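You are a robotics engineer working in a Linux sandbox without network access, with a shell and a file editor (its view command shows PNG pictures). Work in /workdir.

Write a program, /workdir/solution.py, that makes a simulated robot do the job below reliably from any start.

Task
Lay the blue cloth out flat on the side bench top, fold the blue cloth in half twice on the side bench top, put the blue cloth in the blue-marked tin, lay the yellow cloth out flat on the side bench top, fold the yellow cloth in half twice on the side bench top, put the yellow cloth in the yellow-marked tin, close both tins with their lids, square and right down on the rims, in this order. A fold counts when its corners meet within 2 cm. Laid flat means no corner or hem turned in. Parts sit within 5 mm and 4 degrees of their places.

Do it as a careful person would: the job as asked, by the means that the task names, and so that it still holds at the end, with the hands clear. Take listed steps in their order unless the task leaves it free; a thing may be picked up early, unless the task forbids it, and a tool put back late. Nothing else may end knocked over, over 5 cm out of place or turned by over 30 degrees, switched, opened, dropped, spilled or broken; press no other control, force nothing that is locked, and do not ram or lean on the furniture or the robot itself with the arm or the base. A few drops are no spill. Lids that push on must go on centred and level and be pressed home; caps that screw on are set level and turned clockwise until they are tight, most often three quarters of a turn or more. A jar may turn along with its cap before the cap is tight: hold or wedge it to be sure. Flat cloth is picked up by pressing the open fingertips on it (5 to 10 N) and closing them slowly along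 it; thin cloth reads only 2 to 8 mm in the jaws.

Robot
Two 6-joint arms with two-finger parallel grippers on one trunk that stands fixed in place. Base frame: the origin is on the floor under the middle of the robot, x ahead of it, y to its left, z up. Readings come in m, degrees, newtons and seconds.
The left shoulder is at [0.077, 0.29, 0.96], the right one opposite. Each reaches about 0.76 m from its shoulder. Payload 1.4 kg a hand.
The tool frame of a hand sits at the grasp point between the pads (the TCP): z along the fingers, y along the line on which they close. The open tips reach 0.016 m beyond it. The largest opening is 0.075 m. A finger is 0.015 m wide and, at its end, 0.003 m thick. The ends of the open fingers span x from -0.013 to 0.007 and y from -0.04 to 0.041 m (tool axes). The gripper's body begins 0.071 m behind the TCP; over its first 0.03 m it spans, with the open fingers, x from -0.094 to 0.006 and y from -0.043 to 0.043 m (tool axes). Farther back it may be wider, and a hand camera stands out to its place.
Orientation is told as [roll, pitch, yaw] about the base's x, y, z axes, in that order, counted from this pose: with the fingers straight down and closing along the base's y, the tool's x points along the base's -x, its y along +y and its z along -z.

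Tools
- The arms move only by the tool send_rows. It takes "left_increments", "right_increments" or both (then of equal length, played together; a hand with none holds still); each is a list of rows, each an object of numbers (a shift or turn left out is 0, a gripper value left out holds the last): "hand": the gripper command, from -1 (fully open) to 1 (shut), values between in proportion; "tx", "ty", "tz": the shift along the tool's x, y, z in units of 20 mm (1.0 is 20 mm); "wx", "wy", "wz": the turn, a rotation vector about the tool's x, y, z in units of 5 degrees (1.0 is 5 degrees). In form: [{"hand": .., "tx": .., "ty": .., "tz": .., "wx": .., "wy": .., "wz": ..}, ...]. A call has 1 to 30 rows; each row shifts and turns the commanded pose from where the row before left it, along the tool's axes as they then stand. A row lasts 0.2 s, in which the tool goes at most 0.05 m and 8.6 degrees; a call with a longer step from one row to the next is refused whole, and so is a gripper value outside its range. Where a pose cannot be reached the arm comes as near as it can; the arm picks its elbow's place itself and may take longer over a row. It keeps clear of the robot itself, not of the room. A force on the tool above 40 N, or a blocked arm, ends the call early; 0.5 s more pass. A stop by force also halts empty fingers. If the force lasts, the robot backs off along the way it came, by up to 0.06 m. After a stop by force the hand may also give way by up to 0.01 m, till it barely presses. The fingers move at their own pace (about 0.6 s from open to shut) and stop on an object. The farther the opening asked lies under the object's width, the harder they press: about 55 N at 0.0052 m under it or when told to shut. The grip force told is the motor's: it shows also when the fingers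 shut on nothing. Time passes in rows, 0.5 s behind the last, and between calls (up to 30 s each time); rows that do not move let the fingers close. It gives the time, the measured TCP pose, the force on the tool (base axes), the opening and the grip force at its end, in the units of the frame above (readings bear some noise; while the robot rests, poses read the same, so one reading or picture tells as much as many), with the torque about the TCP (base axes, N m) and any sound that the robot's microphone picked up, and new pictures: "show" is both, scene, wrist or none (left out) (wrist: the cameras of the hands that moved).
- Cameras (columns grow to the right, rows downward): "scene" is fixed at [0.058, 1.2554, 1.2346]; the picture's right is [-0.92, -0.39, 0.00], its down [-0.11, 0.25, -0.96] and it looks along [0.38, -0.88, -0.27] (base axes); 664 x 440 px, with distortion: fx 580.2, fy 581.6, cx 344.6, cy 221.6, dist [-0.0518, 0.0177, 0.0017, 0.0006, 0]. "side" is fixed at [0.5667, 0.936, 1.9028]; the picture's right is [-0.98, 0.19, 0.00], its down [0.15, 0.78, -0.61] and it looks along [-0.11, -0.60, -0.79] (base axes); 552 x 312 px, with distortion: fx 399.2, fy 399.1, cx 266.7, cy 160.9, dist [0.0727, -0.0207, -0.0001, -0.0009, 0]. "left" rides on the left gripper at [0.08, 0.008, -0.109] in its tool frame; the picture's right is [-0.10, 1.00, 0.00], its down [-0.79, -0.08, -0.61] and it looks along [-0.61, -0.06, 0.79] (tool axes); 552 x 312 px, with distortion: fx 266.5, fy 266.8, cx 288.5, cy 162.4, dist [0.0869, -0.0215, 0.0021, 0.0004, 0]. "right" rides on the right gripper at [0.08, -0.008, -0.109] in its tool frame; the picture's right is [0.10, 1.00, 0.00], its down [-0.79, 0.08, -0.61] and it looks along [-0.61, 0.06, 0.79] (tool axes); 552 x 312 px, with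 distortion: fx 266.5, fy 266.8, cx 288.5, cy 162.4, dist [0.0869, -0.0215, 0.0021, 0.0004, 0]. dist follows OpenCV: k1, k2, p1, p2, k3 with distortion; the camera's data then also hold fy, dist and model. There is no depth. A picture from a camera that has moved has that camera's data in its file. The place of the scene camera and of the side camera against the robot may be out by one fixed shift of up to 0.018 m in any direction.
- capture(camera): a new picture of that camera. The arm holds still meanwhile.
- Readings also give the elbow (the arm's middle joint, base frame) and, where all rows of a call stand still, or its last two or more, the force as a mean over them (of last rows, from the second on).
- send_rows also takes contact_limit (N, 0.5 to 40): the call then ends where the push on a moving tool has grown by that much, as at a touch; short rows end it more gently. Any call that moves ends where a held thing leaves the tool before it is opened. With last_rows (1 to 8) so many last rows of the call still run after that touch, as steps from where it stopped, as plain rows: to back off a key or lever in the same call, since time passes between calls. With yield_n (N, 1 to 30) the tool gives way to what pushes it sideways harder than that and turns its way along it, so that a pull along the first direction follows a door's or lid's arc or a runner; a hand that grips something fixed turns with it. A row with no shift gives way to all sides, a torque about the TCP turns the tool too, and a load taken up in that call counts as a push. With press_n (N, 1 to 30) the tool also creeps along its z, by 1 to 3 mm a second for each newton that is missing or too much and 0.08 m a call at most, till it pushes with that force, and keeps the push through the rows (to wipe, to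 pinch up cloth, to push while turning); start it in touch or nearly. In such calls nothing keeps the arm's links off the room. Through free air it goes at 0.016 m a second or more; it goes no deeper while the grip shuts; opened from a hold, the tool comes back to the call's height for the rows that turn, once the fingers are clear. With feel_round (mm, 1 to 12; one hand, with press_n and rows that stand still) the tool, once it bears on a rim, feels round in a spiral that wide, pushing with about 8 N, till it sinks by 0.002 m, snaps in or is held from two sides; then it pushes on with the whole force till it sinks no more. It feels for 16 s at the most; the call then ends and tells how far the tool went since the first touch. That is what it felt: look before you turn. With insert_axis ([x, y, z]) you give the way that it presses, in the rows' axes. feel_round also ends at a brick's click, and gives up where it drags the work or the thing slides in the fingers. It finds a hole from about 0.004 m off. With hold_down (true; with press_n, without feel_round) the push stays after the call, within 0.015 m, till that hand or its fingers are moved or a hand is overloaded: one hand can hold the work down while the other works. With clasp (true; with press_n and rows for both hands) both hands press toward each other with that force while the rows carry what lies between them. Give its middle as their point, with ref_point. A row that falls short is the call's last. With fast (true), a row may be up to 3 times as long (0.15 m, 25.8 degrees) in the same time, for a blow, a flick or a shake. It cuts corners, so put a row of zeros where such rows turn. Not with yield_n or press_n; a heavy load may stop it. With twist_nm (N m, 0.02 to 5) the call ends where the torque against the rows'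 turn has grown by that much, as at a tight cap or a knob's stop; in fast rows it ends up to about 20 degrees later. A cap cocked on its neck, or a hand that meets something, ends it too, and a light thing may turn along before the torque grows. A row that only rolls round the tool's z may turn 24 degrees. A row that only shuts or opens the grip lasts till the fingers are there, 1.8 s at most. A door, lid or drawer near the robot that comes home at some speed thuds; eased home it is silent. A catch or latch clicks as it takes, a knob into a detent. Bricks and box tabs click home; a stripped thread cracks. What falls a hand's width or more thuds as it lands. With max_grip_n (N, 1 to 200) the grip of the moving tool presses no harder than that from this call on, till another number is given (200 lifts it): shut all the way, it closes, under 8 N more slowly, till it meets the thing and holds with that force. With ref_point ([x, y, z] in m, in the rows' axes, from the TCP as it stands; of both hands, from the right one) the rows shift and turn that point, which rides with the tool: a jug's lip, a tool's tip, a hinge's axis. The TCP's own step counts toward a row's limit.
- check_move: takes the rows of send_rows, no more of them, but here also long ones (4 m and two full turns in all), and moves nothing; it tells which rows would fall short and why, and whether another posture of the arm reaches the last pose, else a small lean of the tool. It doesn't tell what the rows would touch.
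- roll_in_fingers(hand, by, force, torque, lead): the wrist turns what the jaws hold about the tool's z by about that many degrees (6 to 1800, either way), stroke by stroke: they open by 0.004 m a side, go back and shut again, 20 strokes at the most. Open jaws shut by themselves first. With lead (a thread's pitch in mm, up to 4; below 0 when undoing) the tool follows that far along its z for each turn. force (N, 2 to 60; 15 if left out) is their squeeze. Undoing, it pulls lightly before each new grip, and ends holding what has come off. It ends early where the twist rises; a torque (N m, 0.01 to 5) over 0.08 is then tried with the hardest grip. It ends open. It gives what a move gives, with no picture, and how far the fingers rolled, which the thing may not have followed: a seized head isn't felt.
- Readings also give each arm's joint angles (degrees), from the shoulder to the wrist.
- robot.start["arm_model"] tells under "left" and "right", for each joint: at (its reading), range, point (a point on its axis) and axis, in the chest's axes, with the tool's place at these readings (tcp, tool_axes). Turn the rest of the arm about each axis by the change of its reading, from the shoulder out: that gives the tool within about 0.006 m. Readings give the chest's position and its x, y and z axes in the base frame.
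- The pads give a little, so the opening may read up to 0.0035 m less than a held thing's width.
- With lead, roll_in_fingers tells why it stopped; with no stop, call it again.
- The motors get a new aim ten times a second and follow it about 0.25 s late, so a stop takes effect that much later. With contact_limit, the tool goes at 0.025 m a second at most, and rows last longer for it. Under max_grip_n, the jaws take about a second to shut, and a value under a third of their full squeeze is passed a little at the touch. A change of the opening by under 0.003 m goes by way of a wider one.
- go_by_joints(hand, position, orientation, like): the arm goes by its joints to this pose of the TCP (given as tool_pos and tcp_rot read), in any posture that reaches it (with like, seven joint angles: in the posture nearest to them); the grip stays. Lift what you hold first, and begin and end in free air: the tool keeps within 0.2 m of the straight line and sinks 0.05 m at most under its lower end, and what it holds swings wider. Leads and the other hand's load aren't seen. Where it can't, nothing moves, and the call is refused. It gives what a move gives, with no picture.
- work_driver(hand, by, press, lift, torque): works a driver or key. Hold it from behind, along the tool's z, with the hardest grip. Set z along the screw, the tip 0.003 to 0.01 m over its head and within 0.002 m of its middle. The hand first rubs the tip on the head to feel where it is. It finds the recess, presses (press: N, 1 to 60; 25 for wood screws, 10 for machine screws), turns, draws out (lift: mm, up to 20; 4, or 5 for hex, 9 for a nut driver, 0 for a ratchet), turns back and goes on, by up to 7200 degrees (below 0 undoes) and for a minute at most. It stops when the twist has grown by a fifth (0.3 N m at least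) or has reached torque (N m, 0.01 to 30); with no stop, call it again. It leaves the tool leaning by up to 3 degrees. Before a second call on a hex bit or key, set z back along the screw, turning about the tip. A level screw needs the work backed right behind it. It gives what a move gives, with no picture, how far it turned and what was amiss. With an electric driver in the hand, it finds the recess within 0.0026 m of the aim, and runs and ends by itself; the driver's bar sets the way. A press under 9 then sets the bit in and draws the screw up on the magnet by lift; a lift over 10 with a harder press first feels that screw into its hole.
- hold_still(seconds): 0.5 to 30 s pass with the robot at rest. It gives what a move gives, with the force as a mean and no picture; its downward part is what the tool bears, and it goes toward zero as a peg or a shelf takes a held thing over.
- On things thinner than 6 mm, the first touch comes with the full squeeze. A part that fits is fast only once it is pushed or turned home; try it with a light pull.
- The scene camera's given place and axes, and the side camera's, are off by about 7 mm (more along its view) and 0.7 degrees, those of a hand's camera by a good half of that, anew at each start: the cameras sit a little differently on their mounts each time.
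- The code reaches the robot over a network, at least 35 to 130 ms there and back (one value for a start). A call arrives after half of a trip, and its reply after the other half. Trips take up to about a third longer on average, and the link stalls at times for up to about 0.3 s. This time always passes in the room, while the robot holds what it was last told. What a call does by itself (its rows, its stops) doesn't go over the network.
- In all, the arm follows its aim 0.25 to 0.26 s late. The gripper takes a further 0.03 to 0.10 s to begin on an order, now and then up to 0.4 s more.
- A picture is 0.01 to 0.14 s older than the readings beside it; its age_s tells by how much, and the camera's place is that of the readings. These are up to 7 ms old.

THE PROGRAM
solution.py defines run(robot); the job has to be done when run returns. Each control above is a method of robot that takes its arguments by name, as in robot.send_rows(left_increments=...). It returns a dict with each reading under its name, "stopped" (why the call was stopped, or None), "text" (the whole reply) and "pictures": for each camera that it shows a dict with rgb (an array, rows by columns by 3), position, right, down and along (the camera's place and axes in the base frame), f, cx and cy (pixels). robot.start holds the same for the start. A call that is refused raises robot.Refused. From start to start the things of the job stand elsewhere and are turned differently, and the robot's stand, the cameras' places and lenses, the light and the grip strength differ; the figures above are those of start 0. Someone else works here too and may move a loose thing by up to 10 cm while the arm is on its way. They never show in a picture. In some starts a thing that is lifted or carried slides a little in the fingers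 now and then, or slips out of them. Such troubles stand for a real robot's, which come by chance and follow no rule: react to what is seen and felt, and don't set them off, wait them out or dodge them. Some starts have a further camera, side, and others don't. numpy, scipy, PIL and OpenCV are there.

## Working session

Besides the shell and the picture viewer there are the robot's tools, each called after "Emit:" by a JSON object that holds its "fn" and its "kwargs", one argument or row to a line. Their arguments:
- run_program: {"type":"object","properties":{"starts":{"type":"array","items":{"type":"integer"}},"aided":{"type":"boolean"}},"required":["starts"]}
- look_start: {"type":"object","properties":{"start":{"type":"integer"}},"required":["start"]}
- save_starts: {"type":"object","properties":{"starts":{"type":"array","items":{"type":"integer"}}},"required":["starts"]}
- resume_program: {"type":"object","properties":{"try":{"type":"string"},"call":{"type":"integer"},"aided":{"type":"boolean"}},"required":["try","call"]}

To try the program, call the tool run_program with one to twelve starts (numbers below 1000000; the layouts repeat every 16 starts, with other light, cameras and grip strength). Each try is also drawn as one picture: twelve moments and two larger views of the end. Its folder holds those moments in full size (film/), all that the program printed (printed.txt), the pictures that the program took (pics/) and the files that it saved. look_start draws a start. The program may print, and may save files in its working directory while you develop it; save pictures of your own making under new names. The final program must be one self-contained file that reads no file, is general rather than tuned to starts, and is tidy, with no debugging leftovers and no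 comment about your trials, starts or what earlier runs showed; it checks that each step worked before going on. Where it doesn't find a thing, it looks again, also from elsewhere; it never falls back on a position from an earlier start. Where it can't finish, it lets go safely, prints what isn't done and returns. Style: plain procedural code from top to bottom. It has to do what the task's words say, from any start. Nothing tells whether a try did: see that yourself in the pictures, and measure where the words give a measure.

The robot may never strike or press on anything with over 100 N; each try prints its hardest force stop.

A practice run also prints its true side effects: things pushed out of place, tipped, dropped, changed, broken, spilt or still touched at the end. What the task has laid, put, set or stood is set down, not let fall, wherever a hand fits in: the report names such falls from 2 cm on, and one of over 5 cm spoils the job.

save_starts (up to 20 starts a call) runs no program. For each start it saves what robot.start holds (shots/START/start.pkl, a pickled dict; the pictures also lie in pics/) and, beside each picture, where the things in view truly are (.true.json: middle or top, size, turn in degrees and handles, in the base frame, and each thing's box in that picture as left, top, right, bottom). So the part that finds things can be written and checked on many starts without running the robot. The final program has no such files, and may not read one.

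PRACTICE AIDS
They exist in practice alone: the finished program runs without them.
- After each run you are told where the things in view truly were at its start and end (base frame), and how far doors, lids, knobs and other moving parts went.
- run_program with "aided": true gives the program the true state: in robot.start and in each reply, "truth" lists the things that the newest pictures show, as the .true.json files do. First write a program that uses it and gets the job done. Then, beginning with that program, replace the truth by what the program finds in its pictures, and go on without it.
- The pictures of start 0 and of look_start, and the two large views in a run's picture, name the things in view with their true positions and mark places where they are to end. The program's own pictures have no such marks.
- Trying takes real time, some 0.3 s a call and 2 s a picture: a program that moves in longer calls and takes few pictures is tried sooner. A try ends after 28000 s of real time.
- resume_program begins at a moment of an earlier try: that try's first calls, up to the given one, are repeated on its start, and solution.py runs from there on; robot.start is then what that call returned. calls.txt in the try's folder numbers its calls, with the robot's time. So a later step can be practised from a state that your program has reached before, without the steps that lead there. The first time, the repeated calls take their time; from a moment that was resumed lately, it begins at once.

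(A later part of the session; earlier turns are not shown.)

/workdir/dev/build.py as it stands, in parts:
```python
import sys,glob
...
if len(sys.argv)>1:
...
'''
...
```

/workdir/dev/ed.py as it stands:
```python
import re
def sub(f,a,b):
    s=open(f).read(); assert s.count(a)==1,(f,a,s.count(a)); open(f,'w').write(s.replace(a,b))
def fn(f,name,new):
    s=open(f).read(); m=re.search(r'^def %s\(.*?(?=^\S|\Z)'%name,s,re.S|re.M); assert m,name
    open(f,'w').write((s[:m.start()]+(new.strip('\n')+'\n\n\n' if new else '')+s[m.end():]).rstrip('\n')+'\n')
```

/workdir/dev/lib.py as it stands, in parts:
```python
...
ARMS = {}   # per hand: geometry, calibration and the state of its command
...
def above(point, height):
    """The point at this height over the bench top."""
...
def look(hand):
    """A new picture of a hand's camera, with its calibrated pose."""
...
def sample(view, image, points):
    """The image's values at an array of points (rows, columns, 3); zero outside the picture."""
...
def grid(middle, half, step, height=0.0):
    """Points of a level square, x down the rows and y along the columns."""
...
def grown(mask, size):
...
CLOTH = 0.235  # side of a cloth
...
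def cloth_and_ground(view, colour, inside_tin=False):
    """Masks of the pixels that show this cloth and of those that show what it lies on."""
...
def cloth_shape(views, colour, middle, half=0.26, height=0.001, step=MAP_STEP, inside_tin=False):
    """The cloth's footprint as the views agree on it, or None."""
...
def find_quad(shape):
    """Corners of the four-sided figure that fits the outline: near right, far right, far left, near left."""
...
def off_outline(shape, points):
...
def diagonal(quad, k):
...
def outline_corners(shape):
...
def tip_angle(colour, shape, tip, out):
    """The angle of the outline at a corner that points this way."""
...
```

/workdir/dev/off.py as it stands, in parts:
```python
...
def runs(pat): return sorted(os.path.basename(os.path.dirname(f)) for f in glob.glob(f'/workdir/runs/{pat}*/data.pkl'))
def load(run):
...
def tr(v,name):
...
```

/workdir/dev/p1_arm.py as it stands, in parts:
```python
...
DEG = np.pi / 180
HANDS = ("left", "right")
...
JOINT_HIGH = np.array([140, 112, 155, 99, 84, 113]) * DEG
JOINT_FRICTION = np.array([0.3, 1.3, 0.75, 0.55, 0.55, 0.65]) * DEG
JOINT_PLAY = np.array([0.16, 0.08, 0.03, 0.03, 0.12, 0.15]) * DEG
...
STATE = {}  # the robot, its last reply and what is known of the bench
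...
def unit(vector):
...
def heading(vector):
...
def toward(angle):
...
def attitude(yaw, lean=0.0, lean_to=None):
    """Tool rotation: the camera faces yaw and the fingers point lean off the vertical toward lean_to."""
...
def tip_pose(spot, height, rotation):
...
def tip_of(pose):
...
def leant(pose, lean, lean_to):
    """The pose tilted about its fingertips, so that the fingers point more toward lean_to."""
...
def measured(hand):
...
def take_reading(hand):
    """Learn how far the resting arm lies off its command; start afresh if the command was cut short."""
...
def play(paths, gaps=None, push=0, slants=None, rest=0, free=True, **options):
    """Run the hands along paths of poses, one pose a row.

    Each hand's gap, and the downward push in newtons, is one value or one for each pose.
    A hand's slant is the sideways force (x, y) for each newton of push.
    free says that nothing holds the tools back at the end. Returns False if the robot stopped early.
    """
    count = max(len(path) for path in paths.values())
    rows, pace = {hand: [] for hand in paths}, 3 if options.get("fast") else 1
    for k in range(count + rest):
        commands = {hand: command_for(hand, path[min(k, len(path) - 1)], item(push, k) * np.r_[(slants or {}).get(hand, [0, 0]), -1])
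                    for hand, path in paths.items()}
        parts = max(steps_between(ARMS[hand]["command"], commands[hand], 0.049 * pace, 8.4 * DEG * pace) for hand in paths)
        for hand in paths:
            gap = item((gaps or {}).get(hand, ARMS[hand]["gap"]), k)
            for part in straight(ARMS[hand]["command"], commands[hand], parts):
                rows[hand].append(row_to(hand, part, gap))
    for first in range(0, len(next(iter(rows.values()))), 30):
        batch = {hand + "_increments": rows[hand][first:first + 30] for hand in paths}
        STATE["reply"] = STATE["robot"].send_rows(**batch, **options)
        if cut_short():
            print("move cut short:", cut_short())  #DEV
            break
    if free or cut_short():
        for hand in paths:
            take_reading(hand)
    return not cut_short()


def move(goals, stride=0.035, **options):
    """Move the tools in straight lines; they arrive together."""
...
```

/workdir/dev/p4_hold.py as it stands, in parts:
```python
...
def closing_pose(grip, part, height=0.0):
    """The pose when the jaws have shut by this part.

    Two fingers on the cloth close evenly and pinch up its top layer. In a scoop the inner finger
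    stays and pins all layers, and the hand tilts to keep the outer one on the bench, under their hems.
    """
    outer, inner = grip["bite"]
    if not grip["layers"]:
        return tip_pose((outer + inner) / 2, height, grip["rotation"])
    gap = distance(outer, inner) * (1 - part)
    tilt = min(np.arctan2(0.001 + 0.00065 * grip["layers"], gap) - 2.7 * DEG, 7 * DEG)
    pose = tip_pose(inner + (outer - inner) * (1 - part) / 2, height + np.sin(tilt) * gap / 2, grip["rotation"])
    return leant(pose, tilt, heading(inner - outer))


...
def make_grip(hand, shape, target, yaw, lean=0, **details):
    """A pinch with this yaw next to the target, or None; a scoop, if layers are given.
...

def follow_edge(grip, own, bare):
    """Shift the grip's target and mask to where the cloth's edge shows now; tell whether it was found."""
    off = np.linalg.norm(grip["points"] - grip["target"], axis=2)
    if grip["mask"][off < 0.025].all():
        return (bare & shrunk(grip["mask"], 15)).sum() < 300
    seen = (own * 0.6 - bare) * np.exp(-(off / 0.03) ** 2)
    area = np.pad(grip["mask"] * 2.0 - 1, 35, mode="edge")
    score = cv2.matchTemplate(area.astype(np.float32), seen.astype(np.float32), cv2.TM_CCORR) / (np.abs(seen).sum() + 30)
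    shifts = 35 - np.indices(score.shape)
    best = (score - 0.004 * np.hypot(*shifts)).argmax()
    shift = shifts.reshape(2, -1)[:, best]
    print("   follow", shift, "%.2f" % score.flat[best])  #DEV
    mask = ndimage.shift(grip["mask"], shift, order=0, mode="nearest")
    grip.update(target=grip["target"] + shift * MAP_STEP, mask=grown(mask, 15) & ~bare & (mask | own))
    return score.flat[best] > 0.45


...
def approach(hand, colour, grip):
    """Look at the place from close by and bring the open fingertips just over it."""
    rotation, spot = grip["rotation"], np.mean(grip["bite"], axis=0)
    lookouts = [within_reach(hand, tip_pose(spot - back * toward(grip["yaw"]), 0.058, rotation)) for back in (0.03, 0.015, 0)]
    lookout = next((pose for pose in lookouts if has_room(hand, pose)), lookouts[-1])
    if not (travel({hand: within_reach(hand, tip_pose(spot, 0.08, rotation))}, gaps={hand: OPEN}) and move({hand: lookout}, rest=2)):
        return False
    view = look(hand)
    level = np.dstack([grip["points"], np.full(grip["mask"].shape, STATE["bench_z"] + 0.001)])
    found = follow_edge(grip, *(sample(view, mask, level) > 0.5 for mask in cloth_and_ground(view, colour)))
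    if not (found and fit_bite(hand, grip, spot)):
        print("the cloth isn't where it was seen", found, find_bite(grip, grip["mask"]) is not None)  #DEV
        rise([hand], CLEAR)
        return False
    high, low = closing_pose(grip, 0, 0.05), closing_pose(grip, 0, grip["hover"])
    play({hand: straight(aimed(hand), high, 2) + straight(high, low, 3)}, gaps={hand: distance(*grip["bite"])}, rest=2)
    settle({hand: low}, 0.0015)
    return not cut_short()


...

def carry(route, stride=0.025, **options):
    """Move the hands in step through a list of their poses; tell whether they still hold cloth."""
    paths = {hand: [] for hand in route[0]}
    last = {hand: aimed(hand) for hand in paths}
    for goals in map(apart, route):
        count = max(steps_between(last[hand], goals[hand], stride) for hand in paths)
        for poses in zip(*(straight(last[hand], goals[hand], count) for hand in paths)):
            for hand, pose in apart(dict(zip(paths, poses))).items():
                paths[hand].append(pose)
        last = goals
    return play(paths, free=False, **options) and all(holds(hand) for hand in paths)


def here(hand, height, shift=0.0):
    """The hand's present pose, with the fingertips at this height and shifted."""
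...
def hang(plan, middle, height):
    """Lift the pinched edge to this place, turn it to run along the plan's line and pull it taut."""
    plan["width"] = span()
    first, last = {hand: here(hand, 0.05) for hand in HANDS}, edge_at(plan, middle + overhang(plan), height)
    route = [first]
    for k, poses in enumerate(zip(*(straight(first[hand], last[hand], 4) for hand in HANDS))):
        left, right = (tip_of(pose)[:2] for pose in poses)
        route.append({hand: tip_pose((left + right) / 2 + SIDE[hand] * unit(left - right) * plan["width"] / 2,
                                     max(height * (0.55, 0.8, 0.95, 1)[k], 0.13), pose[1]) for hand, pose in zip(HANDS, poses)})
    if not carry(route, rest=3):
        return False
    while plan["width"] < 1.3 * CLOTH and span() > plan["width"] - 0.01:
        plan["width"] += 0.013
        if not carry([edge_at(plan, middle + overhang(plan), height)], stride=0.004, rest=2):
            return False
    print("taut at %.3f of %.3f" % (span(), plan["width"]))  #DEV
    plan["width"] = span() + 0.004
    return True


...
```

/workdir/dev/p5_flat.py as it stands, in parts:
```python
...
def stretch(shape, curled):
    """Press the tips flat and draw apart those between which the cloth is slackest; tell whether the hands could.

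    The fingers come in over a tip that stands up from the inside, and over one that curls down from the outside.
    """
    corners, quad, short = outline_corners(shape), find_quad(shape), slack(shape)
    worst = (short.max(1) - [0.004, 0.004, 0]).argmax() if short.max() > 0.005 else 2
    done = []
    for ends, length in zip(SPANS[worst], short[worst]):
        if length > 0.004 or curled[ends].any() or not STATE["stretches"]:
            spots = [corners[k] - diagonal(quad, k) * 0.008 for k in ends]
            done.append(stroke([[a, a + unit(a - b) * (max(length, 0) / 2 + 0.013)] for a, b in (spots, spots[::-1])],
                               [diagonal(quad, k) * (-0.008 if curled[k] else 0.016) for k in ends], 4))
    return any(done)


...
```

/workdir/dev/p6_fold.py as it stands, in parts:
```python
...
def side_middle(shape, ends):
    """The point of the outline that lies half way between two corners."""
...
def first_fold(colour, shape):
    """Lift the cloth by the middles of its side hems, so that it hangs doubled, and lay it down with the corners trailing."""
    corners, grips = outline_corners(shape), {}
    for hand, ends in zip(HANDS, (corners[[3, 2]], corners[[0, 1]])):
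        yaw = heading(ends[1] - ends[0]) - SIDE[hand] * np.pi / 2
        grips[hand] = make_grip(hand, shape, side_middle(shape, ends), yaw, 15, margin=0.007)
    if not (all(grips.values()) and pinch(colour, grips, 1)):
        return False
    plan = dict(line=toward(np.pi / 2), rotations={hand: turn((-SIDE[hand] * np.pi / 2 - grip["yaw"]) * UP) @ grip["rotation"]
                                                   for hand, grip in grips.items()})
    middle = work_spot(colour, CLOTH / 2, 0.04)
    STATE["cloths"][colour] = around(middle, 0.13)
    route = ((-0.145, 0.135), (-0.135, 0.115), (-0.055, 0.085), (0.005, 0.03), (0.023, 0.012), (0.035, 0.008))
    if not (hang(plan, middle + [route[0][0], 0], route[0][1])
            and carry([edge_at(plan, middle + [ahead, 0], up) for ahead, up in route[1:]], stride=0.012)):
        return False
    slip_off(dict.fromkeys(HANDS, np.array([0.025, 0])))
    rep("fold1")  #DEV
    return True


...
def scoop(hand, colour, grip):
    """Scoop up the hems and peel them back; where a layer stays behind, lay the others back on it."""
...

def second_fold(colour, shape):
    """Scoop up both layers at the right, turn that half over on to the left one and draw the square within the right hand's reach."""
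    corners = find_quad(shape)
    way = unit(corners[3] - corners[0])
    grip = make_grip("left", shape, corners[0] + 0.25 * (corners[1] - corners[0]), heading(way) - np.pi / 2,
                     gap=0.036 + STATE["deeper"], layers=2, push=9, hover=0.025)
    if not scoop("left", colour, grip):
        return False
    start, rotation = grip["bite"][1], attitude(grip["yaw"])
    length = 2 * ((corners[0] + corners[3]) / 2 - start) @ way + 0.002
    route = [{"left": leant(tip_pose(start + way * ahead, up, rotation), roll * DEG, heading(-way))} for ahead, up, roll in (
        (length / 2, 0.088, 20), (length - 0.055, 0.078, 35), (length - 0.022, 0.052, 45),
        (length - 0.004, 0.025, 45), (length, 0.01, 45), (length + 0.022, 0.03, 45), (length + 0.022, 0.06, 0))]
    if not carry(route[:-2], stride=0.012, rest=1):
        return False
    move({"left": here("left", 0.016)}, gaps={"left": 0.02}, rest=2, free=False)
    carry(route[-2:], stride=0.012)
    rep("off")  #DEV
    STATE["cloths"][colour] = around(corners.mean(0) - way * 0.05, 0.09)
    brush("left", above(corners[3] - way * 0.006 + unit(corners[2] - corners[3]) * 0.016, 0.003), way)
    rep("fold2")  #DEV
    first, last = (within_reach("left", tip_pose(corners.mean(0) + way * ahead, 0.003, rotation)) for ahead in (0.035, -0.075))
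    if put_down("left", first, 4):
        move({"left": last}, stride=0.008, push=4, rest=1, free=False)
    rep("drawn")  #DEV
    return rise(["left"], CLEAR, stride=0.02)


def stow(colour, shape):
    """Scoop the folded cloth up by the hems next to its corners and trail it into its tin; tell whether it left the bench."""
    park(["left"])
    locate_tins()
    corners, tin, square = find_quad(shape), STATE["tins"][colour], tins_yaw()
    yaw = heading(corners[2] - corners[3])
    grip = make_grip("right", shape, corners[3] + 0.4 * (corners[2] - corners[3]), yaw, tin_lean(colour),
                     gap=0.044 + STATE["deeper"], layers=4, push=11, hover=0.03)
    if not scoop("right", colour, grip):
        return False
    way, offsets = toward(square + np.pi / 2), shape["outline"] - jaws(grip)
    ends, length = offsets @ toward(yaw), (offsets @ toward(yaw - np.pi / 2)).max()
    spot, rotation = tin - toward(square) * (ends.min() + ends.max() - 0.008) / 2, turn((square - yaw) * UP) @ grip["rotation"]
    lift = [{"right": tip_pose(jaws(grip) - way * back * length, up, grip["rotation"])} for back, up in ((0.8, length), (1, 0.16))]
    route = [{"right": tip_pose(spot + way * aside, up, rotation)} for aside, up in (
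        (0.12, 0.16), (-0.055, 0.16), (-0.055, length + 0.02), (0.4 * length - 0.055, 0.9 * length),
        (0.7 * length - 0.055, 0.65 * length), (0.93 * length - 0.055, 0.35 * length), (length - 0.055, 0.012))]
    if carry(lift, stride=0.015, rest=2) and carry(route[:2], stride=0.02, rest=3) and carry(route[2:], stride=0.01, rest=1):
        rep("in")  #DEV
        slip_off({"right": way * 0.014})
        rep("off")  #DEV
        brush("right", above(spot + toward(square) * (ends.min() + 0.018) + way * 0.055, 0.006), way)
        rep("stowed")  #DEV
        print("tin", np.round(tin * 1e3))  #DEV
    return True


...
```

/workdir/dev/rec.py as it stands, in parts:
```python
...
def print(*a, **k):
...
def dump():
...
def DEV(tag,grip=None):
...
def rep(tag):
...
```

```bash
cd /workdir/dev; for f in p1_arm p4_hold p5_flat p6_fold; do cp $f.py ../old/${f}_k.py; done; python3 - <<'E'
from ed import *
sub('p1_arm.py','''        for hand in paths:
            take_reading(hand)''','''        for hand in HANDS if STATE["reply"]["stopped"] else paths:  # a stop halts both arms
            take_reading(hand)''')
sub('p1_arm.py','[0.3, 1.3, 0.75, 0.55, 0.55, 0.65]','[0.25, 1.3, 0.85, 0.6, 0.65, 0.65]')
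sub('p1_arm.py','''    rows, pace = {hand: [] for hand in paths}, 3 if options.get("fast") else 1''','''    rows = {hand: [] for hand in paths}''')
sub('p1_arm.py','0.049 * pace, 8.4 * DEG * pace','0.049, 8.4 * DEG')
sub('p4_hold.py','''def follow_edge(grip, own, bare):
    """Shift the grip's target and mask to where the cloth's edge shows now; tell whether it was found."""
''','''def follow_edge(hand, colour, grip):
    """Look, and shift the grip's target and mask to where the cloth's edge shows now; tell whether it was found."""
    view, level = look(hand), np.dstack([grip["points"], np.full(grip["mask"].shape, STATE["bench_z"] + 0.001)])
    own, bare = (sample(view, mask, level) > 0.5 for mask in cloth_and_ground(view, colour))
''')
sub('p4_hold.py','''    view = look(hand)
    level = np.dstack([grip["points"], np.full(grip["mask"].shape, STATE["bench_z"] + 0.001)])
    found = follow_edge(grip, *(sample(view, mask, level) > 0.5 for mask in cloth_and_ground(view, colour)))
''','''    found = follow_edge(hand, colour, grip)
''')
sub('p4_hold.py','def carry(route, stride=0.025, **options):','def carry(route, stride=0.025, free=False, **options):')
sub('p4_hold.py','return play(paths, free=False, **options) and','return play(paths, free=free, **options) and')
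sub('p4_hold.py','0.001 + 0.00065 * grip["layers"]','0.0006 + 0.00085 * grip["layers"]')
sub('p4_hold.py','if not carry(route, rest=3):','if not carry(route, rest=3):')
sub('p6_fold.py','''    grip = make_grip("left", shape, corners[0] + 0.25 * (corners[1] - corners[0]), heading(way) - np.pi / 2,
                     gap=0.036 + STATE["deeper"], layers=2, push=9, hover=0.025)
    if not scoop("left", colour, grip):
        return False
    start, rotation = grip["bite"][1], attitude(grip["yaw"])
    length = 2 * ((corners[0] + corners[3]) / 2 - start) @ way + 0.002
    route = [{"left": leant(tip_pose(start + way * ahead, up, rotation), roll * DEG, heading(-way))} for ahead, up, roll in (
        (length / 2, 0.088, 20), (length - 0.055, 0.078, 35), (length - 0.022, 0.052, 45),
        (length - 0.004, 0.025, 45), (length, 0.01, 45), (length + 0.022, 0.03, 45), (length + 0.022, 0.06, 0))]
    if not carry(route[:-2], stride=0.012, rest=1):
        return False
    move({"left": here("left", 0.016)}, gaps={"left": 0.02}, rest=2, free=False)
    carry(route[-2:], stride=0.012)
    rep("off")  #DEV
''','''    grip, landing = (make_grip("left", shape, corners[near] + 0.25 * (corners[far] - corners[near]), heading(way) - np.pi / 2,
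                               gap=0.036 + STATE["deeper"], layers=2, push=9, hover=0.025) for near, far in ((0, 1), (3, 2)))
    if not (landing and scoop("left", colour, grip)
            and turn_over(landing, ((-0.088, 0.088, 20), (-0.053, 0.078, 35), (-0.022, 0.052, 45)), rest=2, free=True)):
        return False
    landing["target"] = corners[3]
    if follow_edge("left", colour, landing):  # the lower half may have been drawn along
        shift = landing["target"] - corners[3]
        landing["bite"], corners = landing["bite"] + shift, corners + shift
    rep("over")  #DEV
    if not turn_over(landing, ((-0.003, 0.025, 45), (0.001, 0.01, 45)), rest=1):
        return False
    print("NOTE track", np.round((tip_of(measured("left"))[:2] - landing["bite"][1]) * 1e3), np.round((corners - find_quad(shape))[0] * 1e3))  #DEV
    move({"left": here("left", 0.016)}, gaps={"left": 0.02}, rest=2, free=False)
    turn_over(landing, ((0.023, 0.03, 45), (0.023, 0.06, 0)))
    rep("off")  #DEV
''')
sub('p6_fold.py','0.003, rotation)) for ahead in (0.035, -0.075))','0.003, attitude(grip["yaw"]))) for ahead in (0.035, -0.075))')
sub('p6_fold.py','''def second_fold(''','''def turn_over(landing, route, **options):
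    """Take the left hand through places (beyond the landing's bite, height, degrees by which the fingers point back)."""
    spot, way = landing["bite"][1], toward(landing["yaw"] + np.pi / 2)
    return carry([{"left": leant(tip_pose(spot + way * beyond, up, attitude(landing["yaw"])), roll * DEG, heading(-way))}
                  for beyond, up, roll in route], stride=0.012, **options)


def second_fold(''')
sub('p6_fold.py','side_middle(shape, ends), yaw, 15','side_middle(shape, ends) + unit(ends[0] - ends[1]) * 0.002, yaw, 15')
sub('p6_fold.py','gap=0.044 + STATE','gap=0.047 + STATE')
sub('p6_fold.py','carry(route[:2], stride=0.02, rest=3)','carry(route[:2], stride=0.02, rest=3, free=True)')
E
echo "at='067_start13/mark_380.pkl'" > queue.txt; python3 build.py x_f2; ./O 080 0 4 6 9 11 17 24 26 53
```

```text
== 0 COLOUR blue |81 S29 P+/11 r3.2 l8.7 L |133 S38 P-/8 r1.9 l2.1 CUTR |180 S42 P+/11 r2.1 l0.0 l1.6 |241 S25 l0.6 |268 S24 l1.9 |298 S45 P-/10 r1.8 l1.9 L |348 S46 P+/4 l2.5 r0.0 r0.0 ISTF |410 S43 l1.9 |438 S44 P+/6 r1.6 l1.8 L |484 S78 w67 a[160 102 141 100] g[10 4 2 10] P-/5 r2.3 l0.0 l1.9 L
538 S82 z[4 22 1 10] w40 a[60 91 104 127] g[20 1 2 3] str str
== 4 COLOUR blue |84 S30 P+/12 r2.8 l8.0 L |138 S32 P-/11 l0.0 l1.6 r1.8 L |207 S54 P+/3 r1.8 l1.0 L
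253 S92 z[6 14 8 16] w22 a[136 117 98 168] g[1 2 12 16] comb3
292 S96 z[4 14 8 15] w14 a[138 127 111 162] g[2 5 9 17] comb3
329 S95 z[3 14 8 15] w19 a[121 106 100 170] g[1 6 10 17] str str
368 S100 z[2 10 6 14] w8 a[103 119 103 173] g[0 3 2 12] P+/2 r1.8 l1.6 L
413 S90 z[6 10 4 14] w35 a[160 110 103 166] g[4 3 3 16] comb3
454 S97 z[5 10 5 15] w10 a[98 130 99 170] g[0 4 3 13] comb3
494 S96 z[5 10 6 16] w9 a[96 132 102 163] g[3 4 2 15] str str
533 S98 z[4 10 5 15] w7 a[102 132 104 164] g[1 3 1 13] P+/2 r2.0 l1.6 L
577 S93 z[4 11 3 14] w23 a[140 127 109 166] g[6 4 3 14] comb3
== 6 COLOUR blue |81 S31 P-/7 r1.7 l1.9 L
131 S91 z[1 1 14 2] w35 a[130 127 93 114] g[27 9 2 6] str str
172 S94 z[1 1 18 1] w28 a[108 110 102 103] g[21 9 1 1] str
198 S93 z[1 1 23 1] w27 a[125 118 99 89] g[20 9 2 2] str
224 S95 z[1 1 30 1] w6 a[118 126 92 91] g[5 6 3 3] l1.7 r6.5
   fold1 pairs 6 [332,159,1]+[-1,-6,1] 18 [344,-81,2]+[-8,-4,16] |265 S51 E 1 [123 250] fill 0.98 l2.1 LB 0 264
   drawn all 27 at [349,72] [[5,10,1],[-5,-14,12],[-2,1,4],[1,3,2]] |310 S28 E 2 [126 127] fill 0.95 E corner s1.00 d26 r20 E 1 [126 127] fill 0.95 P+/11 r1.5 l0.8 |360 S27 l2.5 |389 S37 P-/11 r2.3 l2.1 L |442 S45 P+/5 r2.1 l2.1 L
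492 S91 z[9 1 9 2] w18 a[84 106 137 113] g[2 9 3 4] str str
530 S98 z[1 1 6 2] w5 a[102 116 120 99] g[0 6 2 1] l6.3 r7.0
   fold1 pairs 13 [336,159,4]+[-6,-11,-3] 19 [331,-78,1]+[9,-9,14] |574 S51 E 1 [124 256] fill 0.95 l2.1 LB 0 264
   drawn all 26 at [330,60] [[-2,3,3],[-8,-6,1],[13,10,3],[-4,-7,3]]
== 9 COLOUR blue |81 S33 P-/6 r2.8 l1.9 L
128 S80 z[1 7 1 2] w71 a[113 176 93 102] g[13 21 5 12] P-/4 r2.2 l1.9 L
172 S79 z[1 6 1 1] w79 a[156 179 100 100] g[20 23 8 13] P-/5 r2.5 l1.9 L |219 S75 P-/1 r2.5 l1.9 L |263 S76 P+/2 r1.5 l1.9 L
308 S93 z[5 1 11 8] w34 a[140 100 95 89] g[21 3 6 7] str str
348 S95 z[5 2 2 7] w30 a[166 99 109 117] g[19 2 3 6] comb0
389 S99 z[4 1 1 7] w5 a[117 91 97 119] g[5 3 4 4] str str
430 S99 z[4 1 1 7] w0 a[107 91 96 104] g[3 3 0 3] l1.9 r1.9
   fold1 pairs 10 [338,169,1]+[-9,-4,0] 21 [338,-78,1]+[6,20,0] |472 S51 E 1 [123 251] fill 0.96 l2.5 LB 0 264
   drawn all 18 at [344,68] [[-5,-2,13],[-1,-2,11],[-1,0,1],[7,3,1]] |515 S27 E 2 [122 136] fill 0.91 E 1 [122 136] fill 0.91 P+/12 r1.9 l1.5 L |569 S66 P-/2 l1.5 r2.2 L
== 11 COLOUR blue |81 S32 P-/6 r2.0 l2.0 L |130 S67 P+/6 l2.0 r1.7 L
173 S96 z[1 1 1 1] w22 a[134 116 173 128] g[7 5 14 8] comb2
210 S96 z[1 1 1 1] w23 a[135 153 107 157] g[6 9 3 12] comb3
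250 S99 z[1 1 1 1] w6 a[112 131 109 141] g[6 6 1 8] str str
290 S100 z[1 1 1 1] w-2 a[108 114 106 118] g[3 5 1 1] l1.9 r2.0
   fold1 pairs 8 [332,163,1]+[-6,-5,0] 6 [335,-84,1]+[-6,0,0] |329 S50 E 1 [121 250] fill 0.98 l3.1 LB 0 264
   drawn all 18 at [333,64] [[-5,-4,1],[7,3,9],[5,6,5],[-8,-5,1]] |376 S27 E 2 [124 131] fill 0.95 E corner s1.00 d14 r28 r2.0 LB 264 0 laid back all 24 at [332,59] [[-8,-4,1],[10,5,8],[8,5,1],[-11,-5,1]] top 18 0.26 [361,78,43]0.0 |434 S26 E 2 [120 132] fill 0.93 E corner s1.00 d20 r21 E 1 [120 132] fill 0.93 P+/13 l1.9 r1.4 L |483 S41 P-/11 l1.9 r2.0 L |532 S72 P+/2 r0.0 r1.9 l1.9 L
594 S92 z[16 6 1 1] w29 a[144 115 118 131] g[2 6 13 9] str str
== 17 COLOUR yellow |84 S32 l2.5 |115 S37 P+/11 r2.9 l6.7 L |167 S58 P-/4 r1.9 l2.1 L
217 S86 z[2 1 1 1] w31 a[126 154 110 176] g[0 10 3 18] comb3
257 S92 z[1 1 1 1] w17 a[140 171 117 153] g[5 11 1 11] comb1
297 S93 z[1 1 1 1] w10 a[144 114 145 126] g[7 3 12 2] str str
336 S99 z[1 1 1 1] w0 a[107 105 113 106] g[2 3 6 0] l2.3 r1.7
   fold1 pairs 3 [334,205,5]+[3,1,0] 9 [336,-36,1]+[8,-5,1] |374 S50 E 1 [126 255] fill 0.95 l3.4 LB 0 264
   drawn all 20 at [340,106] [[-6,-3,4],[2,4,14],[10,3,14],[-6,-4,3]] |418 S27 E 2 [126 130] fill 0.96 E corner s0.86 d17 r18 E 1 [126 130] fill 0.96 P+/12 l6.5 r0.0 r0.0 r0.0 |503 S26 l1.7 |531 S33 P-/11 r2.3 l2.3 L |579 S38 P-/9 r0.2 l1.9 r1.1 L
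== 24 COLOUR yellow |81 S26 l7.2 |119 S25 P+/11 r1.6 l3.6 L |170 S38 P+/11 r2.0 l2.4 L |226 S52 P-/6 l2.4 r0.0 r2.0 L
289 S82 z[13 1 2 1] w55 a[108 138 100 117] g[3 9 9 2] P-/3 l2.0 r2.4 L
330 S91 z[13 1 1 1] w38 a[100 170 91 123] g[4 23 5 6] comb1
370 S96 z[9 9 1 1] w15 a[109 93 134 101] g[6 2 13 2] str str
409 S96 z[8 5 1 1] w9 a[110 92 112 99] g[3 0 14 1] l2.0 r2.0
   fold1 pairs 14 [358,151,3]+[-11,9,0] 6 [334,-83,1]+[-5,4,0] |453 S50 E 1 [125 249] fill 0.95 l2.4 LB 0 264
   drawn all 21 at [348,68] [[4,-8,13],[-5,-4,1],[-3,8,1],[5,4,13]] |496 S27 E 2 [126 129] fill 0.94 E corner s1.00 d17 r20 E 1 [126 129] fill 0.94 P+/12 l2.4 r0.0 r1.6 L |561 S46 P-/8 r8.4 l1.6 L
== 26 COLOUR yellow |81 S26 l2.1 |108 S42 P-/9 l2.1 r1.9 L |153 S54 P-/9 l1.7 r2.1 L
192 S79 z[14 11 1 23] w90 a[81 168 111 176] g[7 13 12 9] P+/5 l1.9 r1.9 L
237 S83 z[5 11 1 1] w43 a[115 143 108 109] g[4 12 5 8] str str
275 S90 z[10 11 1 1] w9 a[114 152 119 125] g[1 8 2 7] str str
318 S95 z[6 11 1 1] w2 a[111 155 98 123] g[0 7 2 4] l1.7 r1.7
   fold1 pairs 17 [339,156,1]+[0,-17,1] 24 [348,-75,1]+[4,-24,0] |358 S51 E 1 [124 255] fill 0.96 l1.7 LB 237 27 CUTF laid back pairs 20 [337,154,1]+[0,-20,1] 27 [349,-67,1]+[7,-26,0] top 17 0.49 [345,-100,44]0.0 |401 S49 E 2 [125 254] fill 0.94 E 1 [125 254] fill 0.94 l2.5 LB 0 264
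   drawn all 24 at [348,59] [[1,12,1],[-9,-9,5],[13,1,3],[-5,-4,1]] |447 S26 E 2 [124 132] fill 0.93 E corner s0.59 d3 r104 E 1 [124 132] fill 0.93 P+/11 l1.9 r8.0 L |494 S37 P-/12 l1.7 r1.7 L
539 S82 z[1 10 1 1] w72 a[123 114 146 140] g[9 17 10 14] P+/4 r2.1 l2.1 L
590 S92 z[15 10 4 1] w37 a[163 164 125 145] g[19 11 11 10] comb0
== 53 COLOUR yellow |81 S30 l1.5 |110 S34 P-/12 r0.0 r1.5 l1.5 L |175 S53 P+/3 l1.5 r2.0 CUTR CUTR CUTR CUTR |219 S51 P+/9 l0.8 r2.0 L
268 S93 z[14 7 1 1] w17 a[138 84 125 108] g[9 1 13 7] str str
308 S95 z[14 5 1 1] w10 a[123 86 98 111] g[6 1 8 5] str
332 S97 z[14 6 1 1] w10 a[127 91 72 107] g[6 1 10 4] l1.8 r1.8
   fold1 pairs 6 [344,153,1]+[-6,0,0] 7 [340,-85,1]+[-7,-1,0] |371 S50 E 1 [125 252] fill 0.96 l2.2 LB 0 264
   drawn all 31 at [350,65] [[2,7,1],[-4,-22,10],[4,7,13],[-3,8,1]] |416 S28 E 2 [123 133] fill 0.95 E 1 [123 133] fill 0.95 l1.8 |443 S32 P-/12 r0.0 r0.0 r1.8 l1.8 L |523 S44 P+/5 l1.8 r1.8 L
569 S88 z[18 6 3 1] w31 a[112 102 174 174] g[6 2 13 17] comb3
```

```bash
cd /workdir/dev; cat > t_q.py <<'E'
from off import *
import collections
T=collections.Counter(); N=collections.Counter()
R=runs(sys.argv[1])
for r in R:
    D=pickle.load(open(f'/workdir/runs/{r}/data.pkl','rb')); last=0
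    for c in D['calls']:
        t=c['out'].get('time',last); by=[b for b in c['by'] if b[0]!='<' and b not in('play','run','_run','put_away')]
        k='/'.join(by[-3:]) if c['name']!='capture' else 'capture '+('dev' if 'truth' in by else by[-3])
        T[k]+=t-last; N[k]+=1; last=t
print(sum(T.values())/len(R))
for k,v in T.most_common(40): print('%5.1f %5.1f %4.1f %s'%(v/len(R),N[k]/len(R),v/N[k],k))
E
python3 t_q.py 080; tail -qn1 ../runs/080_*/log.txt | tr '\n' ' '
```

```text
1136.8249999999998
210.0  61.2  3.4 survey_cloth/views_of/travel
134.8  33.3  4.0 pinch_both/pinch/shut_on
 90.7  28.3  3.2 begin/calibrate/travel
 60.1  19.4  3.1 pinch/approach/travel
 43.6  18.3  2.4 spread/hang/carry
 39.5  33.1  1.2 approach/settle/move
 33.2   9.7  3.4 respread/spread/carry
 32.1  16.6  1.9 pinch/shut_on/move
 30.4   1.0 30.4 begin/park/travel
 30.1  18.7  1.6 comb/slide/move
 29.7  12.2  2.4 park/travel
 25.4  11.9  2.1 pinch_both/pinch/approach
 22.2  18.7  1.2 put_down/settle/move
 22.2   8.5  2.6 stroke/put_down/travel
 21.6  16.7  1.3 pinch/approach/move
 17.4  12.2  1.4 mark
 15.3   4.8  3.2 respread/spread/release
 15.1   2.8  5.3 first_fold/pinch/shut_on
 13.7   6.8  2.0 stretch/stroke/put_down
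 13.6   4.8  2.9 respread/spread/iron
 13.4   3.3  4.0 draw_out/pinch/shut_on
 12.9   3.1  4.2 comb/put_down/travel
 12.7   4.1  3.1 scoop/pinch/shut_on
 12.0  13.5  0.9 travel/rise/move
 11.2   3.0  3.7 search_bench/views_of/travel
 11.1   2.3  4.7 respread/draw_out/carry
 10.9   6.8  1.6 stroke/put_down/move
  9.7   5.0  1.9 respread/pinch_both/carry
  7.8   2.0  3.9 calibrate/park/travel
  7.5   6.8  1.1 stroke/rise/move
  7.4   3.2  2.3 first_fold/hang/carry
  7.2   4.8  1.5 spread/rise/move
  7.0   1.9  3.7 set_down/release
  6.8   3.4  2.0 flatten/stretch/stroke
  6.6   1.8  3.6 second_fold/carry
  5.6   1.1  5.2 first_fold/carry
  5.3   2.7  2.0 comb/put_down
  4.6   2.7  1.7 approach/travel/move
  4.6   2.2  2.1 first_fold/pinch/approach
  4.4   1.8  2.4 second_fold/move
[567 1156s 2279r] cpu 50 [621 1120s 1854r] cpu 52 [617 1142s 1882r] cpu 56 [611 1122s 1817r] cpu 49 [620 1121s 2070r] cpu 55 [590 1138s 2308r] cpu 51 [618 1168s 1939r] cpu 55 [621 1126s 1881r] cpu 57 [603 1120s 1772r] cpu 68 [595 1129s 1813r] cpu 52 [610 1117s 1757r] cpu 48 [595 1183s 1920r] cpu 53 
```

```bash
cd /workdir/dev; cat > t_r.py <<'E'
from off import *
import lib
rows=[]
for r in sum([runs(p) for p in sys.argv[1].split(',')],[]):
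    D=pickle.load(open(f'/workdir/runs/{r}/data.pkl','rb')); V=D['views']
    if 'fix' not in D['STATE']: continue
    for f in sorted(glob.glob(f'/workdir/runs/{r}/mark_*'),key=lambda f:int(f.split('_')[-1][:-4])):
        d=pickle.load(open(f,'rb')); ARMS.update(d['ARMS']); STATE.update(d['STATE']); sh=d['STATE'].get('shape')
        if not sh or sh['area']<.8*CLOTH**2: continue
        col=STATE['colour']; v=[v for v in V if v['tag']=='state' and v['call']<d['n']][-1]; t=tr(v,col+' cloth')
        if not t: continue
        R,tt=STATE['fix']; c=np.array(t['own_corners'])-[0,0,.73]; c[:,:2]=c[:,:2]@R.T+tt
        q=find_quad(sh); oc=outline_corners(sh)
        for k in range(4):
            out=diagonal(q,k); T=c[np.linalg.norm(c[:,:2]-q[k],axis=1).argmin()]; per=[]
            for w in sh['views']:
                if sample(w,~grown(ARMS[w['hand']]['fingers'],9),grid(oc[k],0.028,0.004)).mean()<.97: continue
                way=above(oc[k],0)-w['place']; near=cloth_shape([w],col,oc[k],0.075,0.002,0.0007)
                if near is None: continue
                reach=np.where(np.linalg.norm(near['outline']-oc[k],axis=1)<0.03,(near['outline']-oc[k])@out,-1).max()
                per.append((way[:2]@out/-way[2],np.linalg.norm(way),tip_angle(col,dict(views=[w]),oc[k],out)/DEG,reach*1e3))
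            rows.append(dict(id=f"{r[:3]}:{r[9:]}:{d['n']}",k=k,z=T[2]*1e3,back=(oc[k]-T[:2])@out*1e3,g=off_outline(sh,q)[k]*1e3,a=tip_angle(col,sh,oc[k],out)/DEG,per=np.array(sorted(per))))
pickle.dump(rows,open('/tmp/tips.pkl','wb'))
E
python3 t_r.py 079,080; python3 - <<'E'
import pickle,numpy as np
R=pickle.load(open('/tmp/tips.pkl','rb')); print(len(R))
for r in sorted(R,key=lambda r:-r['z']):
    if r['a']>140 and r['z']>8 : print(r['id'],r['k'],'z%.0f b%.0f g%.0f a%.0f'%(r['z'],r['back'],r['g'],r['a']),' '.join('%.1f:%.0f/%.0f'%(p[0],p[2],p[3]) for p in r['per'][-2:]))
for lo,hi in((0,2.5),(2.5,8),(8,12),(12,40)):
  for blunt in (0,1):
    S=[r for r in R if lo<r['z']<=hi and (r['a']>140)==blunt]; P=np.array([r['per'][-1] for r in S if len(r['per']) and r['per'][-1][0]>.35])
    print(lo,hi,blunt,len(S),len(P),'ang',np.percentile(P[:,2],[10,50,90]).round(),'z',np.percentile(P[:,3]/P[:,0],[10,50,90]).round())
E
```

```text
448
080:26:192 3 z23 b30 g9 a176 -0.0:176/2 0.5:143/5
080:53:569 3 z18 b7 g17 a174 0.1:153/3
080:26:590 3 z15 b-5 g10 a145 -0.3:148/1 0.0:145/2
080:4:253 3 z14 b-4 g16 a168 0.2:168/2 0.4:164/5
080:4:292 3 z14 b-4 g17 a162 0.2:165/3 0.3:162/4
080:4:329 3 z14 b-5 g17 a170 -0.0:170/4 0.6:140/8
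080:26:192 1 z11 b9 g13 a168 0.3:168/-3 1.4:126/7
080:26:237 1 z11 b8 g12 a143 0.8:143/-1 0.8:145/2
080:26:275 1 z11 b9 g8 a152 1.0:150/1 1.4:139/5
080:26:318 1 z11 b9 g7 a155 0.8:155/-1 1.1:148/2
080:4:577 3 z11 b1 g14 a166 -0.1:171/-0 0.1:166/1
079:18:254 1 z10 b19 g21 a179 0.9:174/2
079:39:521 2 z10 b43 g28 a170 0.1:176/2 0.3:171/-0
080:0:484 2 z10 b-4 g2 a141 0.4:110/1 0.7:108/2
080:26:539 3 z10 b-2 g14 a140 0.4:143/4 0.7:121/8
080:4:368 3 z10 b2 g12 a173 0.1:171/-0 0.2:173/1
080:4:413 3 z10 b1 g16 a166 0.4:162/4 0.6:166/5
080:4:454 3 z10 b0 g13 a170 0.3:175/0 0.6:170/4
080:4:494 3 z10 b1 g15 a163 -0.0:165/0 0.0:170/1
080:4:533 3 z10 b3 g13 a164 0.0:164/-1
079:18:200 2 z9 b26 g38 a162 0.3:168/1 0.3:160/-0
0 2.5 0 224 165 ang [ 99. 115. 136.] z [-1.  1.  4.]
0 2.5 1 57 42 ang [141. 165. 177.] z [0. 3. 7.]
2.5 8 0 70 52 ang [ 88. 101. 115.] z [-1.  2.  5.]
2.5 8 1 8 5 ang [150. 164. 179.] z [0. 5. 7.]
8 12 0 29 28 ang [ 82. 101. 134.] z [1. 4. 9.]
8 12 1 15 9 ang [119. 145. 171.] z [2. 4. 9.]
12 40 0 26 23 ang [ 72. 100. 140.] z [0. 6. 9.]
12 40 1 6 3 ang [140. 143. 160.] z [10. 13. 13.]
```

```bash
cd /workdir/dev; python3 - <<'E'
from ed import *
sub('p5_flat.py','''            spots = [corners[k] - diagonal(quad, k) * 0.008 for k in ends]
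''','''            spots = [corners[k] + diagonal(quad, k) * (np.clip((quad[k] - corners[k]) @ diagonal(quad, k), 0, 0.01) * 0.6 * ~curled[k] - 0.008)
                     for k in ends]
''')
E
python3 build.py x_f2; cat queue.txt
```

```text
at='067_start13/mark_380.pkl'
```

Emit:
{"fn": "resume_program", "kwargs": {
  "try": "067_start13",
  "call": 380,
  "aided": true
}}

```text
start 13: the program ran to its end; ended at 911 s after 85 calls; force stops 0; side effects: none; picture: runs/081_start13/film.png
truly, at the start (base frame, m): blue cloth middle [0.438, 0.181, 0.746], its own corners [[0.403, 0.288, 0.731], [0.45, 0.211, 0.73], [0.48, 0.13, 0.736], [0.364, 0.218, 0.731]], 31% lying open; side bench top top [0.534, -0.14, 0.73], turned -90.0 degrees; blue-marked tin top [0.404, -0.32, 0.733], turned -90.0 degrees; yellow cloth middle [0.658, 0.204, 0.744], its own corners [[0.538, 0.207, 0.735], [0.596, 0.169, 0.731], [0.761, 0.204, 0.731], [0.698, 0.306, 0.732]], 39% lying open; yellow-marked tin top [0.586, -0.32, 0.733], turned -90.0 degrees; square tin lid middle [0.378, -0.539, 0.747], turned -90.0 degrees; square tin lid middle [0.607, -0.54, 0.747], turned -89.0 degrees; strapped tin pair middle [0.495, -0.32, 0.75], turned -90.0 degrees
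truly, at the end (base frame, m): blue cloth middle [0.4, -0.324, 0.739], its own corners [[0.352, -0.263, 0.735], [0.345, -0.271, 0.746], [0.346, -0.266, 0.74], [0.349, -0.261, 0.736]], 26% lying open; side bench top top [0.534, -0.14, 0.73], turned -90.0 degrees; blue-marked tin top [0.404, -0.32, 0.733], turned -90.0 degrees; yellow cloth middle [0.658, 0.204, 0.744], its own corners [[0.538, 0.207, 0.735], [0.596, 0.169, 0.731], [0.761, 0.204, 0.731], [0.698, 0.306, 0.732]], 39% lying open; yellow-marked tin top [0.586, -0.32, 0.733], turned -90.0 degrees; square tin lid middle [0.378, -0.539, 0.747], turned -90.0 degrees; square tin lid middle [0.607, -0.54, 0.747], turned -89.0 degrees; strapped tin pair middle [0.495, -0.32, 0.75], turned -90.0 degrees
```

```bash
cd /workdir/dev; cut -c1-170 ../runs/081*/log.txt; python3 off.py '081*' "'follow_edge' in tag or 'scoop' in tag or i>=n-2" 3 480
```

```text
[0 0s 0r] VARIANT at='067_start13/mark_380.pkl'
[1 765s 1r] start pairs 9 [344,166,1]+[-7,-3,5] 3 [339,-78,2]+[-3,0,0] top 15 0.53
[4 772s 8r]    follow [3 2] 0.95
[9 784s 33r]   pinch left [ 0.37 -0.08] yaw -0 lean 9 corner 1 off 27 gap 2.7 tilt 6.8 outer -2,0.1 inner 1,0.5 F -4,8 T 0.01
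[11 786s 41r] pinched pairs 8 [338,158,1]+[-6,-2,5] 31 [351,-56,8]+[-7,11,28] top 36 0.45 [365,-46,6]2.7
[13 788s 50r] left behind 0 264
[14 788s 52r] peeled pairs 7 [339,160,1]+[-5,-1,5] 30 [351,-2,79]+[-7,14,26] top 105 0.36 [367,7,75]2.7
[16 792s 65r]    follow [-1  2] 0.96
[17 792s 67r] over all 89 at [346,144] [[-4,23,1],[8,-38,64],[5,-8,70],[-8,22,6]] top 73 0.27 [367,108,52]2.3
[18 794s 74r] NOTE track [ 0. -0.] [-1.  2.]
[21 798s 85r] off all 28 at [342,164] [[1,6,1],[3,-14,21],[-1,3,6],[-2,6,6]] top 22 0.27
[25 805s 100r] fold2 all 13 at [341,167] [[1,2,1],[2,-7,10],[-1,1,5],[-3,4,4]] top 22 0.27 [353,161,47]0.0
[32 816s 122r] drawn all 13 at [344,70] [[2,3,1],[1,-7,10],[0,1,5],[-2,4,4]] top 21 0.27 [394,-22,2]0.0
[43 835s 146r] extent 2 [123. 124.] fill 0.98
[44 836s 147r] MARK two 424
[51 852s 160r] tins moved [-0.8 -0.7] 0.3 [0.281 0.44  0.36  0.367]
[54 857s 165r]    follow [0 3] 0.97
[59 867s 185r] move cut short: stopped in row 12 (right hand): the held thing left the tool; the commanded pose is now the measured one
[62 874s 215r]   pinch right [0.39 0.07] yaw -8 lean 6 corner 3 off 37 gap 3.9 tilt 7.9 outer 3,-1.6 inner 7,-1.1 F -6,11 T 0.08
[64 876s 223r] pinched all 46 at [346,43] [[6,8,2],[-8,-14,40],[-8,-4,38],[11,9,9]] top 41 0.22 [380,21,9]3.9
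[66 879s 233r] left behind 0 264
[67 879s 234r] peeled all 49 at [336,-17] [[5,13,66],[-8,-18,101],[-9,-9,102],[11,13,73]] top 102 0.14 [371,-35,70]3.9
[71 891s 286r] in all 49 at [342,-284] [[4,12,6],[-6,-17,44],[-8,-8,43],[10,13,15]] top 44 0.21 [380,-298,12]3.9
[75 895s 295r] off all 31 at [338,-272] [[4,6,5],[-2,-10,31],[-3,-2,25],[2,6,6]] top 33 0.25
[79 901s 308r] stowed all 15 at [337,-266] [[4,2,5],[-3,-6,16],[-2,-1,10],[1,4,6]] top 26 0.26 [363,-266,50]0.0
[79 901s 308r] tin [ 391. -322.]
[85 911s 314r] cpu 3
```

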